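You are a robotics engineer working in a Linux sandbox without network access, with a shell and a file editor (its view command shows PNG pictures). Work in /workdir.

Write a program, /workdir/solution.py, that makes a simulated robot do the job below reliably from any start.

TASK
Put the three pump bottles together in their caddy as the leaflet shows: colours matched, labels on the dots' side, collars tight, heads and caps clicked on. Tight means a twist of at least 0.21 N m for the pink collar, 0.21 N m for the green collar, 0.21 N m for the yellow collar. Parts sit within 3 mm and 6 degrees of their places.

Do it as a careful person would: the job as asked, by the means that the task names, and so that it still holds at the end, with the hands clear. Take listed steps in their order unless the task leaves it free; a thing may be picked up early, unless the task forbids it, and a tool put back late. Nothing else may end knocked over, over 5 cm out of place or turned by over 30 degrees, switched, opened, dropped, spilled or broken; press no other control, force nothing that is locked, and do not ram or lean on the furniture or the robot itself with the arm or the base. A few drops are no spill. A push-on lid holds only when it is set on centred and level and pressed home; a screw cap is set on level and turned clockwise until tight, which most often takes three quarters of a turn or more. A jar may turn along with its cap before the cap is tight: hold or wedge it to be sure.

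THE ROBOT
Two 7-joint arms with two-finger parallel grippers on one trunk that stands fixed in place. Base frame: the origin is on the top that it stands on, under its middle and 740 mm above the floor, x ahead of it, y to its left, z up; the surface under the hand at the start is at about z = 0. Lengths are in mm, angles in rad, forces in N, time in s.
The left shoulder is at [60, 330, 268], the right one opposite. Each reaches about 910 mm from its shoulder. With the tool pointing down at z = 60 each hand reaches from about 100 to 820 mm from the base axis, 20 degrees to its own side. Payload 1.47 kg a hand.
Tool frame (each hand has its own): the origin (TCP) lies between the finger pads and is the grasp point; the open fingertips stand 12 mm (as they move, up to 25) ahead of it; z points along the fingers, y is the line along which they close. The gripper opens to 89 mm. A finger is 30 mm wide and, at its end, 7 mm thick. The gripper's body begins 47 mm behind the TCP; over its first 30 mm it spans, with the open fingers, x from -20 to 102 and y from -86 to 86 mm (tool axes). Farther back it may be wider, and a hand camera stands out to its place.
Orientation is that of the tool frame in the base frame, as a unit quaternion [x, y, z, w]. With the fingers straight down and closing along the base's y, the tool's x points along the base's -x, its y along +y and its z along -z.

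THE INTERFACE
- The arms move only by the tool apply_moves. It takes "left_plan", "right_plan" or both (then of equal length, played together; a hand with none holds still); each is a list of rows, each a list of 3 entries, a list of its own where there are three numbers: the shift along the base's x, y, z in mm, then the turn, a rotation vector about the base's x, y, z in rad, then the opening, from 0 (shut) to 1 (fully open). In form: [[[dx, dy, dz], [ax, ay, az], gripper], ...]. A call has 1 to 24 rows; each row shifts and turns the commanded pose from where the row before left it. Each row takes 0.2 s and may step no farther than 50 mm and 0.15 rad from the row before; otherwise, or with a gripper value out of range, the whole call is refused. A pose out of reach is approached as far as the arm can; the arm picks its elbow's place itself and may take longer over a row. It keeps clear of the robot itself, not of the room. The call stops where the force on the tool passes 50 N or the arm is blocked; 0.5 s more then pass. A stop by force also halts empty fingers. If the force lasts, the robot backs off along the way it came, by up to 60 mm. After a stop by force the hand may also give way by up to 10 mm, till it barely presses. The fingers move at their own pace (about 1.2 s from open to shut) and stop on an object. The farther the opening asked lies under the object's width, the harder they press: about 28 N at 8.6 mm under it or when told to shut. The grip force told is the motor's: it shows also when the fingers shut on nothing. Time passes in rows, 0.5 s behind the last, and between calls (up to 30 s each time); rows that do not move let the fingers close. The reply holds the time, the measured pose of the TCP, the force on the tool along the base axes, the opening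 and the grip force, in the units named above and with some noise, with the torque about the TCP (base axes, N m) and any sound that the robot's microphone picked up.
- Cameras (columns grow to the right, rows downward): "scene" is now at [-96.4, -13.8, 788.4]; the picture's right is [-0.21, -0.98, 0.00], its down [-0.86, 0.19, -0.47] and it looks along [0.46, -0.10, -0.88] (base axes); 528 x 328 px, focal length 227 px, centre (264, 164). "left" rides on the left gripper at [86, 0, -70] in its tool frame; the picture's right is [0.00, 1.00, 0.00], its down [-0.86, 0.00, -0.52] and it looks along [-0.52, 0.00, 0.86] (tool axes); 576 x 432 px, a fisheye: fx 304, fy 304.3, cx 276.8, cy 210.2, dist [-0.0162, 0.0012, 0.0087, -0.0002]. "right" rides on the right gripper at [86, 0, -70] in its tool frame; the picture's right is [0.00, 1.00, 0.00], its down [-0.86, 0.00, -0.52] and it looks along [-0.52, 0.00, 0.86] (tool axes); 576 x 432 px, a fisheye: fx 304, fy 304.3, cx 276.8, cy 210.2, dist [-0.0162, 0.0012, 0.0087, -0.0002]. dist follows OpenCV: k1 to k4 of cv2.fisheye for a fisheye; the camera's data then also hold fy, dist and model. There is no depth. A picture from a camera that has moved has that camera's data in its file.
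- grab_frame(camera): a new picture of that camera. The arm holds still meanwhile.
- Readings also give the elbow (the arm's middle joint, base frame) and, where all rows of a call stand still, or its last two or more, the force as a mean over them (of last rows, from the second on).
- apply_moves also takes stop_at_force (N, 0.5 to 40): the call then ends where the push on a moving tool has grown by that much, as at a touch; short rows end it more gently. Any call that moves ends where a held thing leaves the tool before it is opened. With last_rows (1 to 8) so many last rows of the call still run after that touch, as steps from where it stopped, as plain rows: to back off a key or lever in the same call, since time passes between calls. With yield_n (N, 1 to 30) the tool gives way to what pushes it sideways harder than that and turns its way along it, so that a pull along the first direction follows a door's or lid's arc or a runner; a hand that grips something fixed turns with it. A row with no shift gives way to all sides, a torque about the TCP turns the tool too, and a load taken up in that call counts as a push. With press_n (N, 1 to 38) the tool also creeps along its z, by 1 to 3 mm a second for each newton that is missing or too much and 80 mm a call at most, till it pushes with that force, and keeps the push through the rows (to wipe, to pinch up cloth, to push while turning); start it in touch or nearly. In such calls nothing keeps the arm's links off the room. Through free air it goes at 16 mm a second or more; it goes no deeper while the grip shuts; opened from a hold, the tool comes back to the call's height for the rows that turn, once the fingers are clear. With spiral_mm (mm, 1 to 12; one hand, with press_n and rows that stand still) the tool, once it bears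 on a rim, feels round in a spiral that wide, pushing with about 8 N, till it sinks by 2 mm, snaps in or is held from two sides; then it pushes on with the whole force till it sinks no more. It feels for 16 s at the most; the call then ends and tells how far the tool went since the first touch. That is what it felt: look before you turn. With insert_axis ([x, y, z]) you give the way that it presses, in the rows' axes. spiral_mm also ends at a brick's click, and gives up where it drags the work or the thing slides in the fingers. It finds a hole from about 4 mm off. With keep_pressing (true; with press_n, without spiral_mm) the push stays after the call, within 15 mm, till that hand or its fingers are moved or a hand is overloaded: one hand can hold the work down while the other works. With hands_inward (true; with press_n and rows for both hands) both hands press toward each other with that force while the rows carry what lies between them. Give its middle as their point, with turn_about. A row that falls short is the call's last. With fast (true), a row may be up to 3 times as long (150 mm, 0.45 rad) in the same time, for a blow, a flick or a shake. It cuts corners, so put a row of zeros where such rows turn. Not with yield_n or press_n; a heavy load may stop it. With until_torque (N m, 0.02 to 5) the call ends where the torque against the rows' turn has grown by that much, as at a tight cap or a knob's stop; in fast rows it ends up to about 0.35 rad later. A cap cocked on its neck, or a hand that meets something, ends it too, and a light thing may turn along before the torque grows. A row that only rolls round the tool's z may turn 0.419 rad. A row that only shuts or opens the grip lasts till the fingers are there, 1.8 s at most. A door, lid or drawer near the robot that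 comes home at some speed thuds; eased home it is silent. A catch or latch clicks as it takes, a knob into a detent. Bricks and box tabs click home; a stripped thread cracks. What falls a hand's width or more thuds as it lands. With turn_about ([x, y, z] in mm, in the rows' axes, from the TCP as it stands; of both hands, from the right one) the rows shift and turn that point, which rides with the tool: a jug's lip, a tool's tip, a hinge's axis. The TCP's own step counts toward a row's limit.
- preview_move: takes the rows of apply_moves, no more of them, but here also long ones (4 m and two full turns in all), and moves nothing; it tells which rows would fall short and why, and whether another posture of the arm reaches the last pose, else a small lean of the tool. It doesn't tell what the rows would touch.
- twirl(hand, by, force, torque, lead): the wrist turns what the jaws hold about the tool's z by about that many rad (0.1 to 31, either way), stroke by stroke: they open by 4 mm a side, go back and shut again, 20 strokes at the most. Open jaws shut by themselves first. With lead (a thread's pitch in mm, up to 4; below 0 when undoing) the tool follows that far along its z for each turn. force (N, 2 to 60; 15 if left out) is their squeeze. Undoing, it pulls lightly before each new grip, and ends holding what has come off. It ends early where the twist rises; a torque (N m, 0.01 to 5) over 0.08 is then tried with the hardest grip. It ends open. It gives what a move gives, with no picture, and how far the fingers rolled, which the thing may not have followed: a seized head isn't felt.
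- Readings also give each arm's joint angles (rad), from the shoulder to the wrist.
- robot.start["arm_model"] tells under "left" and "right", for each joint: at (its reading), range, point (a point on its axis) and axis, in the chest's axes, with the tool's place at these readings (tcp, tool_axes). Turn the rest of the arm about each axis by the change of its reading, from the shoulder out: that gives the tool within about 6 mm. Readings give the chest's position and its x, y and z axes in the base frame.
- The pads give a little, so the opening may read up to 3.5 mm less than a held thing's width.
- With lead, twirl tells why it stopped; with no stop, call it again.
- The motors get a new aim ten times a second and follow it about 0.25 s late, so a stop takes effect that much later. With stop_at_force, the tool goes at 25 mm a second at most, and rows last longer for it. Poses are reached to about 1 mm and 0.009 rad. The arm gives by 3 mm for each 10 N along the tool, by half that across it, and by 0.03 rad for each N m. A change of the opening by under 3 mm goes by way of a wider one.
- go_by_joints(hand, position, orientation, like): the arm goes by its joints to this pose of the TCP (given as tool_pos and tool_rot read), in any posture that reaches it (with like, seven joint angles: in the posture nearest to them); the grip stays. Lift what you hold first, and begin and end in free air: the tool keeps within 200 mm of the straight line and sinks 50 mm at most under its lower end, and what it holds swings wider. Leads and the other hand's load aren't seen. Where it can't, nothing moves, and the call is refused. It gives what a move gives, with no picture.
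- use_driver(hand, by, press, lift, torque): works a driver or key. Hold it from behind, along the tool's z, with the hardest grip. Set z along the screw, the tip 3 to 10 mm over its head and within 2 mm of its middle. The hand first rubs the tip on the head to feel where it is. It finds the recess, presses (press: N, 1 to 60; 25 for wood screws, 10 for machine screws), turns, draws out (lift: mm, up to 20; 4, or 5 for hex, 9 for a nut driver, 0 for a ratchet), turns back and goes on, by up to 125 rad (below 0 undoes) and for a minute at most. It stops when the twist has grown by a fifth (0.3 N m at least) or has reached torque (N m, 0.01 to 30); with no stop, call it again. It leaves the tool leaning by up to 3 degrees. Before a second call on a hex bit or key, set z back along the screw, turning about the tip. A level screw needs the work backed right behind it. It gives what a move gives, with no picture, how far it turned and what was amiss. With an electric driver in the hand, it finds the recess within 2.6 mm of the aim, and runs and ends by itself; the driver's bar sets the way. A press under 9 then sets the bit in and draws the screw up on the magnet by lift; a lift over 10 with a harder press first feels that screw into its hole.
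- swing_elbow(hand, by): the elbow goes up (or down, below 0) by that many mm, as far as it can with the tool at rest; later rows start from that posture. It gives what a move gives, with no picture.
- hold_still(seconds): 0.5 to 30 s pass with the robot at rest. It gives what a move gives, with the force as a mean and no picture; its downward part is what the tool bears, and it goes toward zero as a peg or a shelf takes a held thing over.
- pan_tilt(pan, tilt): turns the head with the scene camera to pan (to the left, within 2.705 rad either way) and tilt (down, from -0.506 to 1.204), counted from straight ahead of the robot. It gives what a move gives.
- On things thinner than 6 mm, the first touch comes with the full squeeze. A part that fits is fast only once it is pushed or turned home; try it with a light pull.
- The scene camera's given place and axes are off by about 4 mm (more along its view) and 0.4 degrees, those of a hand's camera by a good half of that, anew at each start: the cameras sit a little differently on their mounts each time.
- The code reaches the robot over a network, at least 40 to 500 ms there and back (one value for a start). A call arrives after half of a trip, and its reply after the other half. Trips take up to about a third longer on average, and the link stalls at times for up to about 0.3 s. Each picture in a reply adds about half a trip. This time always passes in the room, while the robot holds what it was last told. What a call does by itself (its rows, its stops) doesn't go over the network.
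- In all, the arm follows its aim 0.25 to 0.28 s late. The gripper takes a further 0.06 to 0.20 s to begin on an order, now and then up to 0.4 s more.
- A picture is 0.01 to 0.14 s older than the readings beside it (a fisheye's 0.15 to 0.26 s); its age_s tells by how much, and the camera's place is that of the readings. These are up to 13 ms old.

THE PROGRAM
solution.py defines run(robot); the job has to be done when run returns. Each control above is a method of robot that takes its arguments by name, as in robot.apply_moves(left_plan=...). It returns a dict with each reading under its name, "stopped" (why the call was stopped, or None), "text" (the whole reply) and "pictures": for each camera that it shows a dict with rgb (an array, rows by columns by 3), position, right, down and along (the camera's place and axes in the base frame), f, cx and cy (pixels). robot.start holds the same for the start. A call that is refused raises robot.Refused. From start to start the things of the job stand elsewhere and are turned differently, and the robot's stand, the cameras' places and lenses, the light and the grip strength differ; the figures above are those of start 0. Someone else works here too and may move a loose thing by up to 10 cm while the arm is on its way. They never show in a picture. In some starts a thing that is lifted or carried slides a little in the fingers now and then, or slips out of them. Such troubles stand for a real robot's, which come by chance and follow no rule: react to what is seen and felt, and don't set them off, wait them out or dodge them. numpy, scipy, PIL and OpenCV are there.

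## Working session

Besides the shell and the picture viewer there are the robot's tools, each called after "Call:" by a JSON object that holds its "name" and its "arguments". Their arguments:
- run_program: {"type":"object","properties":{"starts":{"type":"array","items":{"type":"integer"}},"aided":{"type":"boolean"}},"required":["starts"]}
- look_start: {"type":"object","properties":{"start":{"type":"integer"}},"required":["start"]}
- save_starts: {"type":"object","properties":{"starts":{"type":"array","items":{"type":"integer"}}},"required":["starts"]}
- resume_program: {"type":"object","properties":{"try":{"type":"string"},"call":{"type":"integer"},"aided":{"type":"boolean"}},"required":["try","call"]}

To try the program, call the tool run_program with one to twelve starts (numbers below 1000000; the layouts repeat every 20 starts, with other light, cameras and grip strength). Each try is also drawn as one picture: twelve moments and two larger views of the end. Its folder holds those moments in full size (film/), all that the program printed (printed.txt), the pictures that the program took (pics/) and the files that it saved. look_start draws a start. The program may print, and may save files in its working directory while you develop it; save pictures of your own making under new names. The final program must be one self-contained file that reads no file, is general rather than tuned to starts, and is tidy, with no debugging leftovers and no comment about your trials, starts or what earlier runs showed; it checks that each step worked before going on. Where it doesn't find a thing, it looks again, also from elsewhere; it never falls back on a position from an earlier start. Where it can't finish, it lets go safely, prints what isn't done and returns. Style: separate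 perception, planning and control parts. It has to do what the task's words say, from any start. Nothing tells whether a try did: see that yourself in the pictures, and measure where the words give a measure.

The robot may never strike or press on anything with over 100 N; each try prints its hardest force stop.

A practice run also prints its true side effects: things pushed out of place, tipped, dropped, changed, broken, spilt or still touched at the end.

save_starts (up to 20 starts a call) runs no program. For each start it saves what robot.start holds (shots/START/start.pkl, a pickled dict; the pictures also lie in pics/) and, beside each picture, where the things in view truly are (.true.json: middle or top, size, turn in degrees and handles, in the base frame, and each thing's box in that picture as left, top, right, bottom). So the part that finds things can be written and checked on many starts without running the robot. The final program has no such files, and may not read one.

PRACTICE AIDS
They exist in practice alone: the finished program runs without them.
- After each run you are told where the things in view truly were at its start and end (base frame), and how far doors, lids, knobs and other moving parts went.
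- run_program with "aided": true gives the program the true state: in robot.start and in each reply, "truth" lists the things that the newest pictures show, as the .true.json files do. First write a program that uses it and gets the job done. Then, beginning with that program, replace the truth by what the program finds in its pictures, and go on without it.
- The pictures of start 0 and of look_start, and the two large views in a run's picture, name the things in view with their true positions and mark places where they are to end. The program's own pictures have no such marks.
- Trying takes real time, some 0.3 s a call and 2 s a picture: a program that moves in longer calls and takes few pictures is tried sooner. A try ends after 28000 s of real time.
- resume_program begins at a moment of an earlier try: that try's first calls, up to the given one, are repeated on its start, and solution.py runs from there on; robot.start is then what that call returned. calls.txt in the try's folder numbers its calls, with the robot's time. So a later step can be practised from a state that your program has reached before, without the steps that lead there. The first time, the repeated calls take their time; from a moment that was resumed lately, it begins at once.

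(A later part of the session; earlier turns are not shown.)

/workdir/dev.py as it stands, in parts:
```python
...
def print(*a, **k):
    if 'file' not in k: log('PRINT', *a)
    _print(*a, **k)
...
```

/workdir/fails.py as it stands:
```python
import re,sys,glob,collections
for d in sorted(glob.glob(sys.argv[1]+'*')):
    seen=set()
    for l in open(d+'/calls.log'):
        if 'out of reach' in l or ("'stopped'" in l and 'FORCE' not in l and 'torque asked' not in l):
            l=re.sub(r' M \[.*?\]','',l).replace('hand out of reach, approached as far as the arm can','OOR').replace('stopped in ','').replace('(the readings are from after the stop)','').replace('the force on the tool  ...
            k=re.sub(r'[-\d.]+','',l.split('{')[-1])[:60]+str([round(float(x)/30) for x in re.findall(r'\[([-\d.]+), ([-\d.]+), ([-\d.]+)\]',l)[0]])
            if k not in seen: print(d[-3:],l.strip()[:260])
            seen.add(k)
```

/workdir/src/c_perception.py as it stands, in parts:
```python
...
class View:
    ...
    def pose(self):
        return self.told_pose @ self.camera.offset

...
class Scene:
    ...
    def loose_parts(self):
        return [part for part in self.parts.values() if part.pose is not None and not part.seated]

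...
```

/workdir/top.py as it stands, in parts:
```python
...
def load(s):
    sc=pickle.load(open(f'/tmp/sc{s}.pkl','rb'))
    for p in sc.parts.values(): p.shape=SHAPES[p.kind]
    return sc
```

```bash
cd /workdir && python3 fails.py runs/013_ | cut -c1-330 | head -40; cat runs/013_start104/log.txt | cut -c1-200 | head -70
```

```text
100 437 805.8 apply l 8x[  -0.2    0.9 -276.3]  [218.2, -177.8, 275.8] y0.94 t0.00 F [-0.4, 0.4, 0.3] w 45.3 {'left OOR': 'row 3 (row 3: the arm would meet the other arm; short by 32.0 mm and 0.0 rad)'}
100 450 833.0 apply l 8x[  -0.6    0.9 -276.5]  [217.7, -178.5, 301.3] y0.81 t0.00 F [-0.6, 0.7, -0.5] w 45.3 {'left OOR': 'row 2 (row 2: the arm would meet the other arm; short by 27.0 mm and 0.0 rad)'}
100 703 1392.5 apply r 8x[  20.9  103.2 -241.4]  [174.9, 216.1, 302.6] y-4.07 t0.00 F [-0.1, 0.3, -0.2] w 53.0 {'right OOR': 'row 2 (row 2: the arm would meet the other arm; short by 20.0 mm and 0.0 rad)'}
100 799 1583.8 apply l 21x[-143.3 -409.6  138.5]  [334.0, 154.4, 230.5] y-1.14 t0.01 F [0.1, 0.9, 0.0] w 0.0 {'stopped': 'row 14 (left hand): the held thing left the tool', 'heard': 'thud'} held [-42.9 125.4 204.2] 89
101 355 719.0 apply l 18x[  19.1 -165.4 -275.9]  [170.8, -197.0, 311.3] y-3.03 t0.00 F [0.1, 0.6, 0.4] w 44.6 {'left OOR': 'row 2 (row 2: the arm would meet the other arm; short by 32.0 mm and 0.0 rad)'}
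101 368 750.5 apply l 18x[  18.1 -165.5 -275.4]  [168.0, -197.0, 316.8] y-2.97 t0.00 F [0.6, -0.7, 0.0] w 44.6 {'left OOR': 'row 1 (row 1: the arm would meet the other arm; short by 4.0 mm and 0.0 rad)'}
101 896 1838.2 apply r 8x[  61.4   36.3 -265.6]  [180.5, 201.4, 319.8] y0.21 t0.05 F [-0.3, 1.5, -0.3] w 52.2 {'right OOR': 'row 1 (row 1: the arm would meet the other arm; short by 9.0 mm and 0.017 rad)'}
101 998 2033.0 apply r 8x[  48.2   35.5 -264.8]  [209.4, 194.6, 258.8] y0.61 t0.17 F [0.2, -0.3, -0.9] w 52.2 {'right OOR': 'row 3 (row 3: the arm would meet the other arm; short by 14.0 mm and 0.035 rad)'}
102 126 210.9 apply r 7x[  26.2  111.9 -192. ]  [187.2, 217.7, 307.5] y-4.37 t0.00 F [0.7, -0.1, 0.4] w 60.0 {'right OOR': 'row 2 (row 2: the arm would meet the other arm; short by 20.0 mm and 0.0 rad)'}
102 217 411.9 apply r 6x[   0.3   -0.6 -199.5]  [70.4, 158.0, 329.7] y-4.50 t0.00 F [0.2, -0.2, -0.2] w 60.0 {'right OOR': 'row 1 (row 1: the arm would meet the other arm; short by 18.0 mm and 0.0 rad)'}
102 590 1315.4 apply l 9x[  37.6 -171.7 -266.9]  [222.9, -206.2, 314.7] y0.61 t0.02 F [-0.4, 0.6, 0.2] w 33.0 {'left OOR': 'row 2 (row 2: the arm would meet the other arm; short by 34.0 mm and 0.017 rad)'}
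102 616 1394.3 apply l 9x[  36.6 -171.7 -267.3]  [221.9, -205.6, 315.8] y0.61 t0.02 F [-0.2, -0.1, -0.5] w 33.0 {'left OOR': 'row 2 (row 2: the arm would meet the other arm; short by 36.0 mm and 0.017 rad)'}
102 704 1663.3 apply l 9x[  37.6 -171.5 -266.8]  [225.0, -212.8, 304.1] y0.63 t0.03 F [0.8, -0.3, -0.7] w 33.0 {'left OOR': 'row 2 (row 2: the arm would meet the other arm; short by 21.0 mm and 0.0 rad)'}
103 522 1037.7 apply r 8x[   0.    -0.4 -269.6]  [330.3, -392.2, 99.1] y1.26 t0.01 F [-1.0, -0.2, -0.2] w 45.2 {'stopped': 'row 8 (right hand): LIMIT at 50 N ', 'stops so far': '1, the hardest at 50 N'}
103 534 1054.3 apply r 2x[-4.4  0.9 -5.4]  [333.4, -394.7, 83.7] y1.28 t0.01 F [-1.8, 0.1, 6.6] w 68.4 {'stopped': 'row 2 (right hand): the held thing left the tool', 'stops so far': '1, the hardest at 50 N'}
103 621 1205.2 apply r 8x[  -6.   -14.5 -269.9]  [274.4, -402.5, 100.7] y1.13 t0.11 F [-0.3, -0.3, 1.7] w 45.3 {'stopped': 'row 8 (right hand): LIMIT at 50 N ', 'stops so far': '2, the hardest at 50 N'}
103 982 1930.9 apply r 2x[-2.1  1.2 -2.8]  [252.5, -446.6, 75.8] y1.39 t0.04 F [-1.9, 0.4, -0.6] w 49.2 {'stopped': 'row 2 (right hand): LIMIT at 73 N ', 'stops so far': '3, the hardest at 73 N'}
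103 1065 2079.6 apply r 8x[   0.3   -0.  -269.6]  [265.0, -447.3, 82.6] y1.26 t0.01 F [0.3, -0.4, 0.2] w 44.8 {'stopped': 'row 8 (right hand): LIMIT at 50 N ', 'stops so far': '4, the hardest at 73 N'}
103 1194 2313.0 apply r 9x[ -1.8   2.3 -40.7] {'stop_at_force': 7.0} [235.4, -480.9, 77.6] y1.42 t0.04 F [0.5, -0.1, 1.0] w 49.9 {'stopped': 'row 2 (right hand): LIMIT at 55 N ', 'stops so far': '6, the hardest at 73 N'}
104 363 672.6 apply r 8x[   1.7   74.3 -253.2]  [175.0, 197.6, 345.0] y-2.89 t0.00 F [-0.8, 0.0, 0.2] w 60.0 {'right OOR': 'row 1 (row 1: the arm would meet the other arm; short by 34.0 mm and 0.017 rad)'}
106 121 207.3 apply l 15x[ 89.4  52.2 -67. ]  [589.4, 352.7, 99.8] y-2.93 t0.51 F [0.0, -0.7, -0.5] w 59.9 {'stopped': 'row 14 (left hand): the arm was blocked (hand on something outside)', 'the left wrist leant on something, up to 56 N': '', 'hardest press of bas
106 128 219.6 apply l 9x[122.9  17.8 -66.7]  [571.2, 360.1, 100.8] y-3.12 t0.52 F [-0.7, 0.1, -1.1] w 60.0 {'stopped': 'row 9 (left hand): the arm was blocked (hand on something outside)', 'the left wrist leant on something, up to 60 N': '', 'hardest press of base
106 142 243.1 apply l 6x[127.   -4.2 -67. ]  [582.1, 363.7, 99.7] y-3.19 t0.53 F [0.1, -0.5, -0.8] w 60.0 {'stopped': 'row 6 (left hand): LIMIT at 50 N ', 'the left wrist leant on something, up to 100 N': '', 'hardest press of base, trunk or arm so far': '100 N', 
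106 199 341.2 apply l 8x[  11.5    9.7 -261.6]  [606.0, 361.9, 175.3] y-3.21 t0.42 F [-0.6, -0.4, 0.2] w 59.8 {'stopped': 'row 7 (left hand): LIMIT at 50 N ', 'the left wrist leant on something, up to 50 N': '', 'hardest press of base, trunk or arm so far': '116 N
106 213 365.2 apply l 6x[127.4  -5.2 -65.6]  [585.2, 363.8, 99.4] y-3.20 t0.52 F [-1.0, 0.7, 1.4] w 60.1 {'stopped': 'row 6 (left hand): LIMIT at 50 N ', 'the left wrist leant on something, up to 106 N': '', 'hardest press of base, trunk or arm so far': '116 N', '
106 242 417.8 apply l 7x[  0.    0.  245.2]  [567.0, 364.3, 332.5] y-3.20 t0.53 F [-0.5, -0.3, -0.2] w 60.2 {'left OOR': 'row 7 (row 7: the arm is stretched; short by 13.0 mm and 0.0 rad)', 'hardest press of base, trunk or arm so far': '116 N', 'stops so far': '14
107 115 190.5 apply r 8x[  64.7   23.5 -252.8]  [180.8, 196.5, 338.8] y0.01 t0.01 F [0.1, 0.2, -0.6] w 60.0 {'right OOR': 'row 1 (row 1: the arm would meet the other arm; short by 26.0 mm and 0.052 rad)'}
107 139 237.2 apply r 8x[  65.1   22.4 -252.3]  [198.2, 201.4, 270.5] y-3.14 t0.15 F [0.2, -0.3, -0.1] w 60.0 {'right OOR': 'row 3 (row 3: the arm would meet the other arm; short by 22.0 mm and 0.052 rad)'}
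107 216 378.3 apply l 4x[ 92.8 -62.   35. ]  [651.5, 255.8, 309.7] y-3.68 t0.01 F [-0.4, 0.4, -0.1] w 88.8 {'stopped': 'row 4 (left hand): LIMIT at 62 N ', 'stops so far': '1, the hardest at 62 N'}
107 255 438.0 apply l 3x[ 98.4 -15.9 -19. ]  [646.8, 239.7, 338.8] y-3.53 t0.02 F [-3.3, 0.9, 1.4] w 88.7 {'stopped': 'row 3 (left hand): LIMIT at 50 N ', 'stops so far': '3, the hardest at 62 N'}
140s #82 orient_caddy 0.76 
140s #82 survey 
   caddy err[ 0.1 -0.5 -0. ] tilt 0+0 yaw-0 leaflet True boards 2 rack True (24s cpu)
152s #90 update pink bottle q0.80 lead0.90 since0 err[ 0.  -0.4  0.3] tilt 0+0 yaw-0 
152s #90 grasp pink bottle left tilt0>seat open60 
172s #100 pick w46.1 err[0.4 0.  0.6] tilt 0+0 yaw+0 
179s #104 fit_hold v27 slid=False d[-0.5  0.2  0.2] [-0.5 -0.1  0.1] err[-0.2 -1.   0.9] tilt 1+0 yaw-0 
182s #107 fit_hold v28 slid=False d[ 0.1  0.1 -0.1] [-0.   0.1 -0. ] err[ 0.1 -0.5  0.8] tilt 1+0 yaw-0 
182s #107   follow caddy q0.72 d[-0.3 -0.6] err[-0.1 -1.  -0.1] tilt 0+0 yaw-0
189s #111   feel 6.0 free h1.0 off [ 0.7 -0.3] 
192s #115   follow caddy q0.68 d[-0.1  0.5] err[-0.2 -0.5 -0.2] tilt 0+0 yaw-0
192s #115 seat_error [ 2.1  0.1 -0.1] 
192s #115 install pink bottle seated=True err[-0.6  0.2 -0.5] tilt 0+0 yaw+1
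 
203s #123 update green bottle q0.76 lead0.75 since0 err[-0.5 -0.3  0. ] tilt 90-0 (3s cpu)
203s #123 grasp green bottle right tilt8>8 open60 
214s #125 PRINT green bottle: go_by_joints was refused: it found no way there; nothing moved
222s #132 update green bottle q0.83 lead0.76 since0 err[-0.6 -0.2  0.1] tilt 90-0 (3s cpu)
222s #132 grasp green bottle right tilt8>8 open60 
231s #134 PRINT green bottle: go_by_joints was refused: it found no way there; nothing moved
239s #141 update green bottle q0.86 lead0.65 since0 err[-0.6 -0.2  0.2] tilt 90-0 (4s cpu)
239s #141 grasp green bottle right tilt8>8 open60 
249s #143 PRINT green bottle: go_by_joints was refused: it found no way there; nothing moved
257s #150 update green bottle q0.84 lead0.62 since0 err[-0.6 -0.2  0.2] tilt 90-0 (4s cpu)
257s #150 grasp green bottle right tilt8>8 open60 
268s #152 PRINT green bottle: go_by_joints was refused: it found no way there; nothing moved
277s #159 update green bottle q0.81 lead0.63 since0 err[-0.6 -0.2  0.2] tilt 90-0 (4s cpu)
277s #159 grasp green bottle right tilt8>8 open60 
288s #161 PRINT green bottle: go_by_joints was refused: it found no way there; nothing moved
295s #168 update green bottle q0.78 lead0.58 since0 err[-0.7 -0.2  0.2] tilt 90-0 (4s cpu)
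295s #168 grasp green bottle right tilt8>8 open60 
306s #170 PRINT green bottle: go_by_joints was refused: it found no way there; nothing moved
313s #177 update green bottle q0.75 lead0.51 since0 err[-0.8 -0.2  0.1] tilt 90-0 (5s cpu)
313s #177 grasp green bottle right tilt8>8 open60 
325s #179 PRINT green bottle: go_by_joints was refused: it found no way there; nothing moved
325s #179 install green bottle seated=False err[-0.8 -0.2  0.1] tilt 90-0
 (37s cpu)
332s #183 PRINT yellow bottle: there is no clear way
334s #186 PRINT yellow bottle: there is no clear way
336s #189 PRINT yellow bottle: there is no clear way
338s #192 PRINT yellow bottle: there is no clear way
340s #195 PRINT yellow bottle: there is no clear way
342s #198 PRINT yellow bottle: there is no clear way
344s #201 PRINT yellow bottle: there is no clear way
344s #201 install yellow bottle seated=False err[-0.  -0.2  0.1] tilt 0+0 yaw-1
 
354s #209 update green bottle q0.75 lead0.44 since0 err[-0.9 -0.4  0. ] tilt 90-0 (5s cpu)
354s #209 grasp green bottle right tilt8>8 open60 
365s #211 PRINT green bottle: go_by_joints was refused: it found no way there; nothing moved
374s #218 update green bottle q0.75 lead0.45 since0 err[-0.9 -0.4  0. ] tilt 90-0 (4s cpu)
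374s #218 grasp green bottle right tilt8>8 open60 
385s #220 PRINT green bottle: go_by_joints was refused: it found no way there; nothing moved
394s #227 update green bottle q0.76 lead0.46 since0 err[-0.9 -0.4  0. ] tilt 90-0 (4s cpu)
394s #227 grasp green bottle right tilt8>8 open60 
405s #229 PRINT green bottle: go_by_joints was refused: it found no way there; nothing moved
414s #236 update green bottle q0.76 lead0.39 since0 err[-0.9 -0.4  0. ] tilt 90-0 (4s cpu)
425s #242 update green bottle q0.76 lead0.35 since0 err[-0.9 -0.4  0. ] tilt 90-0 (5s cpu)
436s #248 update green bottle q0.77 lead0.05 since0 err[-1.  -0.4  0. ] tilt 90-0 (5s cpu)
446s #254 update green bottle q0.77 lead0.06 since0 err[-1.  -0.4  0. ] tilt 90-0 (5s cpu)
457s #260 update green bottle q0.77 lead0.06 since0 err[-1.  -0.4  0. ] tilt 90-0 (5s cpu)
457s #260 grasp green bottle right tilt8>8 open60 
469s #262 PRINT green bottle: go_by_joints was refused: it found no way there; nothing moved
478s #269 update green bottle q0.77 lead0.05 since0 err[-1.  -0.4  0. ] tilt 90-0 (5s cpu)
490s #275 update green bottle q0.77 lead0.05 since0 err[-1.  -0.4  0. ] tilt 90-0 (5s cpu)
501s #281 update green bottle q0.77 lead0.05 since0 err[-1.  -0.4  0. ] tilt 90-0 (6s cpu)
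512s #287 update green bottle q0.77 lead0.05 since0 err[-1.  -0.4  0. ] tilt 90-0 (6s cpu)
523s #293 update green bottle q0.77 lead0.12 since0 err[-1.  -0.4  0. ] tilt 90-0 (6s cpu)
523s #293 grasp green bottle right tilt8>8 open60 
536s #295 PRINT green bottle: go_by_joints was refused: it found no way there; nothing moved
545s #302 update green bottle q0.77 lead0.11 since0 err[-1.  -0.4  0. ] tilt 90-0 (6s cpu)
```

```bash
cd /workdir && grep -h -B3 -A2 "twirl" runs/013_start105/calls.log | cut -c1-330 | head -24; grep -h "seat_error\|screw_on" runs/013_start105/log.txt | cut -c1-150 | head -30; python3 - <<'E'
from top import *
for s in (100,101,102,103,104,105,106,107,110,111,112,113,117,119):
    sc=load(s); print(s,sc.table.ravel(), np.array([p.middle for p in sc.loose_parts()]).max(0)[:2], np.array([p.middle for p in sc.loose_parts()]).min(0)[:2], sc.caddy.pose[:2,3])
E
```

```text
100 [ -56. -800.  744.  600.] [605.6  373.47] [ 154.69 -470.76] [344.95 -34.57]
101 [ -56. -700.  744.  700.] [583.72 446.62] [ 123.07 -366.81] [395.44  -0.86]
102 [-148. -700.  652.  700.] [454.69 485.27] [  68.89 -462.43] [304.47   9.71]
103 [-104. -848.  696.  552.] [396.65 358.41] [  92.74 -513.26] [ 317.39 -128.08]
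104 [ -56. -700.  744.  700.] [608.26 425.56] [ 177.15 -454.65] [350.21 -21.5 ]
105 [-156. -748.  644.  652.] [363.41 406.1 ] [  71.41 -417.35] [ 183.05 -105.  ]
106 [ -56. -700.  744.  700.] [578.13 473.56] [ 185.84 -470.15] [423.23  -2.48]
107 [ -60. -752.  740.  648.] [641.59 357.67] [  76.31 -505.39] [359.74 -32.7 ]
110 [-108. -852.  692.  548.] [544.68 356.25] [  59.8  -629.57] [ 191.26 -149.34]
111 [-108. -852.  692.  548.] [542.39 325.58] [  52.46 -627.94] [ 238.39 -184.78]
112 [ -60. -700.  740.  700.] [532.6  482.93] [ 203.54 -421.61] [385.74  -8.04]
113 [-108. -800.  692.  600.] [518.16 364.2 ] [  71.55 -470.66] [205.97 -53.41]
117 [-108. -748.  692.  652.] [566.76 439.08] [  99.03 -542.59] [322.28 -60.44]
119 [ -60. -900.  740.  500.] [567.2  243.97] [ 103.34 -643.51] [ 366.3  -158.51]
```

```bash
cd /workdir && sed -n '/green collar/,$p' runs/013_start103/log.txt | cut -c1-170 | head -90; cat shots/3/pics/000_scene.true.json | head -c 1500
```

```text
859s #423 update green collar q0.76 lead1.55 since0 err[ 0.4  0.2 -1.1] tilt 0+5 
859s #423 grasp green collar right tilt3>8 open45 
871s #426 TRUTH MOVE green collar [282.0, -355.0, 17.0] 27.0 0 -> [313.0, -381.0, 17.0] 27.0 0
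872s #427 TRUTH MOVE green collar [313.0, -381.0, 17.0] 27.0 0 -> [327.0, -393.0, 17.0] 27.0 0
885s #435 PRINT green collar: the fingers shut to 0.0 mm
893s #441 update green collar q0.36 lead1.63 since0 LOST true [328.0, -394.0, 17.0] 
914s #451 update green collar q0.36 lead1.63 since0 LOST true [328.0, -394.0, 17.0] 
929s #461 update green collar q0.36 lead1.63 since0 LOST true [328.0, -394.0, 17.0] 
1024s #519 update green collar q0.80 lead1.53 since106 err[-0.4  0.8  0.1] tilt 0+0 
1024s #519 grasp green collar right tilt0>seat open45 
1038s #522 PRINT green collar: the right hand did not arrive: stopped in row 8 (right hand): the force on the tool passed its limit at 50 N (the readings are from after t
1044s #528 update green collar q0.65 lead1.53 since106 err[-1.6 -0.5 -0. ] tilt 0+0 
1044s #528 grasp green collar right tilt0>seat open45 
1048s #529 TRUTH MOVE pink pump head [177.0, -369.0, 16.0] -91.0 0 -> [126.0, -396.0, 15.0] -90.0 0
1048s #529 TRUTH MOVE green collar [330.0, -393.0, 17.0] 27.0 0 -> [279.0, -418.0, 17.0] 28.0 0
1048s #529 TRUTH MOVE green pump head [165.0, -496.0, 7.0] -69.0 90 -> [129.0, -505.0, 7.0] -82.0 90
1054s #534 TRUTH MOVE pink pump head [126.0, -396.0, 15.0] -91.0 0 -> [124.0, -385.0, 16.0] -94.0 0
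1054s #534 TRUTH MOVE green collar [279.0, -421.0, 17.0] 27.0 0 -> [276.0, -416.0, 17.0] 24.0 0
1054s #534 TRUTH MOVE green pump head [128.0, -505.0, 7.0] -83.0 90 -> [121.0, -504.0, 7.0] -84.0 90
1054s #534 PRINT green collar: the right hand did not arrive: stopped in row 2 (right hand): the held thing left the tool; the commanded pose is now the measured one
1056s #535 TRUTH MOVE pink pump head [124.0, -385.0, 16.0] -94.0 0 -> [126.0, -357.0, 16.0] -102.0 0
1056s #535 TRUTH MOVE green collar [276.0, -416.0, 17.0] 24.0 0 -> [270.0, -412.0, 17.0] 15.0 0
1056s #535 TRUTH MOVE green pump head [121.0, -504.0, 7.0] -84.0 90 -> [103.0, -496.0, 7.0] -95.0 90
1060s #540 update green collar q0.34 lead1.13 since106 LOST true [270.0, -412.0, 17.0] 
1079s #550 update green collar q0.34 lead1.13 since106 LOST true [270.0, -412.0, 17.0] 
1093s #560 update green collar q0.34 lead1.13 since106 LOST true [270.0, -412.0, 17.0] 
1161s #600 TRUTH MOVE pump board [301.0, -454.0, 58.0] -83.0 0 -> [234.0, -468.0, 58.0] -95.0 0
1190s #618 update green collar q0.75 lead1.52 since133 err[-0.5  0.7  0. ] tilt 0+0 
1190s #618 grasp green collar right tilt7>8 open45 
1205s #621 PRINT green collar: the right hand did not arrive: stopped in row 8 (right hand): the force on the tool passed its limit at 50 N (the readings are from after t
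1211s #627 update green collar q0.65 lead1.59 since133 err[-0.9  0.5 -0. ] tilt 0+0 
1211s #627 grasp green collar right tilt7>8 open45 
1217s #628 TRUTH MOVE pink pump head [128.0, -356.0, 16.0] -103.0 0 -> [88.0, -366.0, 16.0] -105.0 0
1217s #628 TRUTH MOVE green collar [271.0, -412.0, 17.0] 15.0 0 -> [227.0, -427.0, 17.0] 13.0 0
1217s #628 TRUTH MOVE green pump head [103.0, -496.0, 7.0] -95.0 90 -> [58.0, -500.0, 7.0] -97.0 90
1217s #628 PRINT green collar: the right hand did not arrive: None
1218s #629 TRUTH MOVE pink pump head [88.0, -366.0, 16.0] -105.0 0 -> [75.0, -380.0, 16.0] -105.0 0
1218s #629 TRUTH MOVE green collar [227.0, -427.0, 17.0] 13.0 0 -> [215.0, -440.0, 17.0] 13.0 0
1218s #629 TRUTH MOVE green pump head [58.0, -500.0, 7.0] -97.0 90 -> [49.0, -504.0, 7.0] -97.0 90
1218s #629 PRINT green collar: the right hand did not arrive: None
1224s #635 update green collar q0.45 lead1.48 since133 err[55.3 28.5 -0.1] tilt 0+0 
1238s #640 TRUTH MOVE pump board [234.0, -468.0, 58.0] -95.0 0 -> [178.0, -495.0, 58.0] -97.0 0
1241s #643 update green collar q0.35 lead1.62 since133 LOST true [215.0, -440.0, 17.0] 
1256s #651 update green collar q0.35 lead1.62 since133 LOST true [215.0, -440.0, 17.0] 
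1353s #709 update green collar q0.68 lead1.53 since159 err[0.1 0.8 0. ] tilt 0+0 
1353s #709 grasp green collar right tilt15>15 open45 
1365s #712 TRUTH MOVE pink pump head [75.0, -380.0, 16.0] -105.0 0 -> [83.0, -378.0, 9.0] -102.0 62
1365s #712 TRUTH MOVE green collar [215.0, -440.0, 17.0] 13.0 0 -> [231.0, -440.0, 17.0] 12.0 0
1366s #713 TRUTH MOVE pink pump head [83.0, -378.0, 9.0] -102.0 62 -> [80.0, -384.0, 7.0] -77.0 90
1377s #722 PRINT green collar: the fingers met something on the way to it
1377s #722 install green collar seated=False err[-19.    2.8   0. ] tilt 0+0
 (44s cpu)
1390s #730 update yellow collar q0.89 lead1.41 since0 err[ 0.3 -0.2 -0.2] tilt 0+0 
1390s #730 grasp yellow collar right tilt0>seat open45 
1406s #735 TRUTH MOVE pump board [178.0, -495.0, 58.0] -97.0 0 -> [199.0, -495.0, 58.0] -100.0 0
1415s #740 pick w30.7 err[-0.6  0.9 -0.8] tilt 0+0 
1421s #744 fit_hold v181 slid=False d[-0.1 -0.1  0.1] [ 0.   0.2 -0. ] err[-0.4  0.6 -0.5] tilt 0+0 
1425s #747 fit_hold v182 slid=False d[-0.1 -0.   0. ] [ 0.   0.1 -0. ] err[-0.2  0.8 -0.5] tilt 0+1 
1425s #747   follow caddy q0.50 d[-0.9  0.2] err[ 0.2 -0.9 -0.8] tilt 0+0 yaw-0
1425s #747   follow yellow bottle q0.76 d[0.3 2.1] err[-0.   0.2 -0.6] tilt 0+0 yaw+0
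1440s #756   feel 5.0 free h8.8 off [0.8 0.9] 
1541s #759 screw_on True {'name': 'yellow collar', 'centre': [373.0, -78.0, 112.0], 'size': [31.0, 31.0, 18.0], 'yaw': 86.0, 'tilt': 0, 'foot_top_z': [103.0, 121.0]} 
1545s #763   follow caddy q0.49 d[1.  0.2] err[ 1.2 -0.7 -0.8] tilt 0+0 yaw+1
1545s #763   follow yellow bottle q0.45 d[ 0.  -0.8] err[ 0.2 -0.5 -0.6] tilt 0+0 yaw-1
1545s #763 seat_error None 
1545s #763 install yellow collar seated=True err[ 0.2 -0.7 -0.9] tilt 0+0
 (4s cpu)
1558s #771 update green collar q0.33 lead1.50 since159 LOST true [234.0, -442.0, 17.0] 
1578s #781 update green collar q0.35 lead1.17 since159 LOST true [234.0, -442.0, 17.0] 
1593s #791 update green collar q0.37 lead1.15 since159 LOST true [234.0, -442.0, 17.0] 
1694s #849 update green collar q0.73 lead1.57 since190 err[0.  0.6 0. ] tilt 0+0 
1694s #849 grasp green collar right tilt8>8 open45 
1710s #852 TRUTH MOVE green collar [234.0, -442.0, 17.0] 11.0 0 -> [238.0, -443.0, 17.0] 11.0 0
1718s #857 TRUTH MOVE green collar [238.0, -443.0, 17.0] 11.0 0 -> [243.0, -445.0, 17.0] 11.0 0
1719s #858 PRINT green collar: the fingers met something on the way to it
1727s #864 TRUTH MOVE pump board [199.0, -495.0, 58.0] -100.0 0 -> [210.0, -499.0, 58.0] -100.0 0
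1727s #864 update green collar q0.43 lead1.13 since190 err[-7.   2.7  0.1] tilt 0+0 
1744s #872 update green collar q0.52 lead1.20 since190 err[ 0.3  0.4 -0. ] tilt 0+0 
1760s #880 update green collar q0.60 lead0.98 since190 err[ 0.2  0.4 -0. ] tilt 0+0 
1760s #880 grasp green collar right tilt8>8 open45 
1774s #883 TRUTH MOVE green collar [241.0, -444.0, 17.0] 9.0 0 -> [244.0, -445.0, 17.0] 9.0 0
1778s #886 TRUTH MOVE green collar [244.0, -445.0, 17.0] 9.0 0 -> [248.0, -447.0, 17.0] 9.0 0
1782s #889 TRUTH MOVE green collar [249.0, -447.0, 17.0] 9.0 0 -> [253.0, -449.0, 17.0] 8.0 0
1783s #890 PRINT green collar: the fingers met something on the way to it
1789s #896 update green collar q0.37 lead1.07 since190 LOST true [253.0, -449.0, 17.0] 
1807s #906 update green collar q0.37 lead1.16 since190 LOST true [253.0, -449.0, 17.0] 
1822s #916 update green collar q0.37 lead1.06 since190 LOST true [253.0, -449.0, 17.0] 
1892s #956 TRUTH MOVE pump board [210.0, -499.0, 58.0] -100.0 0 -> [221.0, -504.0, 58.0] -101.0 0
1915s #973 update green collar q0.78 lead1.62 since222 err[ 0.2  0.2 -0.1] tilt 0+0 
1915s #973 grasp green collar right tilt0>seat open45 
{"time_s": 0.0, "things": [{"name": "bottle caddy", "centre": [317.0, -128.0, 20.0], "size": [228.0, 76.0, 40.0], "yaw": 42.0, "tilt": 0, "foot_top_z": [0.0, 40.0], "box": [241, 140, 292, 179]}, {"name": "pink bottle", "centre": [317.0, 199.0, 61.0], "size": [46.0, 46.0, 106.0], "yaw": -22.0, "tilt": 0, "foot_top_z": [8.0, 114.0], "box": [180, 163, 200, 182]}, {"name": "pink pump", "centre": [397.0, -513.0, 83.0], "size": [21.0, 21.0, 125.0], "yaw": -83.0, "tilt": 0, "foot_top_z": [20.0, 145.0], "box": [337, 111, 348, 129]}, {"name": "green bottle", "centre": [337.0, 358.0, 53.0], "size": [46.0, 46.0, 106.0], "yaw": -162.0, "tilt":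 0, "foot_top_z": [0.0, 106.0], "box": [140, 167, 163, 188]}, {"name": "green pump", "centre": [380.0, -374.0, 83.0], "size": [21.0, 21.0, 125.0], "yaw": -83.0, "tilt": 0, "foot_top_z": [20.0, 145.0]}, {"name": "yellow bottle", "centre": [385.0, 65.0, 61.0], "size": [46.0, 46.0, 106.0], "yaw": -33.0, "tilt": 0, "foot_top_z": [8.0, 114.0], "box": [211, 142, 228, 162]}, {"name": "yellow pump", "centre": [389.0, -443.0, 83.0], "size": [21.0, 21.0, 125.0], "yaw": -83.0, "tilt": 0, "foot_top_z": [20.0, 145.0], "box": [325, 115, 334, 133]}, {"name": "pink collar", "centre": [293.0, -510.0, 17.0], "size": [31.0, 31.0, 18.0], "yaw": -152.0, "tilt": 0, "foot_top_z": [8.0, 26.0], "box": [342, 143, 350, 151]}, {"name": "pink pump head", "centre": [175.0, -369.0, 16.0], "size": [17.0, 23.0, 15.0], "yaw": -90.0, "tilt": 0, "foot_top_z": [8.0, 23.0]}, {"name": "p
```

```bash
cd /workdir && grep -h -B2 -A2 "twirl" runs/013_start101/calls.log | sed 's/ M \[[^]]*\]//' | cut -c1-400 | head -14; for s in 100 101 102 103 104 105 106 107; do grep -h -A1 "seat_error" runs/013_start$s/log.txt | grep -v '^--' | paste - - | awk '{$1="";$2="";print}' | sed 's/[0-9]*s #[0-9]* install//' | cut -c1-110; done | sort -k7 | awk '{print}' | grep -v bottle | head -60
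```

```text
335 591.0 apply l 11x[  0.6  -0.4 -10.8] {'stop_at_force': 5.0} [394.9, 75.2, 142.2] y-3.90 t0.01 F [-1.6, 0.2, 0.2] w 30.8 {'stopped': 'stopped in row 11 (left hand): FORCE'} held [ 0.3  0.1 20.2] 0
336 592.6 apply l 4x[0. 0. 0.] {'press_n': 6.0} [395.0, 75.0, 142.1] y-3.89 t0.00 F [0.0, 0.4, 4.8] w 30.8  held [ 0.1  0.  20.1] 0
337 645.0 twirl l  {'by': 12.566370614359172} [396.3, 75.1, 139.8] y-3.90 t0.02 F [-0.8, 0.0, 1.0] w 47.1 {'fingers rolled': 12.566, 'strokes': 6} held [-0.4  0.8 23.8] 0
338 683.6 twirl l  {'by': 12.566370614359172} [396.1, 74.6, 137.7] y-3.54 t0.03 F [0.3, -0.3, 0.5] w 47.1 {'stopped': 'the twist at the wrist rose to the torque asked for', 'fingers rolled': 6.493, 'strokes': 5} held [-0.6 -0.3 25.7] 0
339 685.0 apply l 1x[0. 0. 0.]  [396.1, 74.6, 137.7] y-3.54 t0.03 F [-0.5, -0.2, -0.1] w 44.6  held [-0.6 -0.3 25.7] 0
340 686.2 apply l 2x[ 1.   0.2 40. ]  [395.7, 74.2, 177.8] y-3.54 t0.03 F [0.0, 0.6, -0.3] w 44.6  
--
468 958.6 apply l 10x[  0.4  -0.1 -10. ] {'stop_at_force': 5.0} [393.6, -74.7, 141.6] y-0.37 t0.01 F [-0.7, 1.1, 4.4] w 30.2  held [-0.2 -0.2 19.6] 1
469 960.1 apply l 4x[0. 0. 0.] {'press_n': 6.0} [394.6, -74.7, 141.2] y-0.37 t0.02 F [-0.5, 0.7, 6.4] w 30.2  held [-0.1 -0.1 20.2] 0
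470 1012.6 twirl l  {'by': 12.566370614359172} [393.6, -75.1, 135.9] y-0.37 t0.01 F [-0.1, 0.8, -0.9] w 45.2 {'fingers rolled': 12.566, 'strokes': 5} held [-1.   0.6 20.9] 0
471 1049.7 twirl l  {'by': 12.566370614359172} [394.9, -75.1, 133.7] y0.30 t0.01 F [-0.1, 0.6, -0.9] w 46.1 {'stopped': 'the twist at the wrist rose to the torque asked for', 'fingers rolled': 6.109, 'strokes': 4} held [-0.   0.2 21.7] 0
472 1051.1 apply l 1x[0. 0. 0.]  [394.9, -75.1, 133.6] y0.30 t0.01 F [-0.2, 0.2, 0.2] w 45.1  held [-0.   0.2 21.6] 0
473 1052.3 apply l 2x[-0.3  0.2 40.1]  [392.9, -74.7, 173.8] y0.30 t0.01 F [0.3, -0.6, 0.7] w 45.1  
  seat_error [ 0.3 0.3 -0. ]  green collar seated=True err[-1.5 0.6 -0.9] tilt 0+0
  seat_error [ 0.2 1.3 -0. ]  green pump seated=True err[-0.6 -0.4 -1.1] tilt 0+0
  seat_error [ 0.3 0.5 -0. ]  pink collar seated=True err[ 0.1 -1.5 -1.3] tilt 0+0
  seat_error [ 1.3 1.3 -1. ]  pink head seated=True err[ 0.7 0. -1.3] tilt 2-2 yaw+0
  seat_error [ 0.3 0.4 -0. ]  yellow collar seated=True err[ 0.7 -1.1 -0.5] tilt 0+0
  seat_error None  yellow collar seated=True err[ 0. -0.5 -0.5] tilt 0+0
  seat_error None  yellow collar seated=True err[ 0.2 -0.7 -0.9] tilt 0+0
  seat_error None  pink pump seated=True err[ 0.4 0. -0.9] tilt 0+0
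  seat_error [ 0.2 2. -0.1]  yellow cap seated=True err[ 1. -1.7 -0.4] tilt 0+0
  seat_error [-2.2 3.6 0. ]  pink cap seated=True err[ 1.1 -0.3 -1.3] tilt 0+0
  seat_error [-0.8 0.8 -0. ]  yellow cap seated=True err[-0. 0.3 -1. ] tilt 0+0
  seat_error [0.1 1.5 0. ]  pink collar seated=True err[ 0.1 -0.5 -0.1] tilt 0+0
  seat_error [-0.2 0.9 -0. ]  pink collar seated=True err[ 0.1 -0.6 -0.3] tilt 0+0
  seat_error [-0.2 0.7 -0. ]  yellow collar seated=True err[ 0.2 1.2 -1.4] tilt 0+0
  seat_error [0.9 1. 0. ]  pink collar seated=True err[-0.1 1. -0.8] tilt 0+0
  seat_error [0.6 0.9 0. ]  yellow collar seated=True err[-0.5 1.9 -0.9] tilt 0+0
  seat_error [ 1.1 1.2 -7.1]  pink head seated=True err[ 0.4 -0.1 -0.2] tilt 2-2 yaw+1
  seat_error [ 0.8 0.1 -0.3]  yellow head seated=True err[ 1. -0.9 -0.4] tilt 5-5
  seat_error [ 1.8 2.2 -0.5]  pink head seated=True err[ 1.2 0.1 -1.4] tilt 1-1 yaw-0
  seat_error [ 1.9 0.6 -1.3]  yellow head seated=True err[-0.2 0.5 -1. ] tilt 1-1 yaw+2
  seat_error [0.5 1. 0. ]  pink pump seated=True err[ 0.6 -0.3 -0.8] tilt 0+0
  seat_error [-0.6 1.6 -0. ]  green pump seated=True err[ 0.8 1.3 -1.2] tilt 0+0
  seat_error [0.5 0.6 0. ]  pink pump seated=True err[ 0.9 -0.7 -1.6] tilt 0+0
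  seat_error [1.1 1. 0. ]  yellow pump seated=True err[ 0.9 -0.7 -1.7] tilt 0+0
  seat_error [0.8 0.9 0. ]  yellow pump seated=True err[ 0.9 -1.7 -1.1] tilt 0+0
  seat_error [-0.8 0.4 -0. ]  green pump seated=True err[ 1. -0.8 -1.6] tilt 0+0
  seat_error [-1. 0.5 -0. ]  pink pump seated=True err[ 1.2 -1.2 -0.6] tilt 0+0
  seat_error [-0.6 1.3 -0. ]  green pump seated=True err[-0. -2.1 -1. ] tilt 0+0
  seat_error [-0. 1.3 -0. ]  yellow pump seated=True err[-0.1 -0.9 -1. ] tilt 0+0
  seat_error [0.6 1.6 0. ]  yellow pump seated=True err[-0.2 -0.2 -1.1] tilt 0+0
  seat_error [-0.6 0.9 -0. ]  pink pump seated=True err[-0.4 -1.1 -1. ] tilt 0+0
  seat_error [-1.3 1.5 0. ]  pink pump seated=True err[-0.4 -1.5 -1. ] tilt 0+0
  seat_error [-1.4 0.3 -0. ]  yellow pump seated=True err[-0.4 -1.9 -1.2] tilt 0+0
  seat_error [-0.2 2.9 -0.7]  pink head seated=True err[ 0.5 -0.1 -0.8] tilt 1-1 yaw-0
  seat_error [1.3 1.8 2.7]  yellow head seated=True err[ 0.7 0.5 -1.5] tilt 1-1 yaw-2
  seat_error [-0.5 1.2 -0.1]  pink cap seated=True err[ 1. -1.4 -0.5] tilt 0+0
  seat_error [-0. 1. -2.5]  yellow head seated=True err[ 1.1 -1.1 -0.6] tilt 1-1 yaw+9
  seat_error [-0.3 1.7 0.1]  pink cap seated=True err[ 1.7 -0.9 -0.8] tilt 0+1
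  seat_error [0.1 0.6 0.1]  pink collar seated=True err[-0.5 -0.7 -0.7] tilt 0+0
  seat_error [0.5 1.5 0.1]  pink collar seated=True err[-1.3 -0.2 -0.5] tilt 0+0
```

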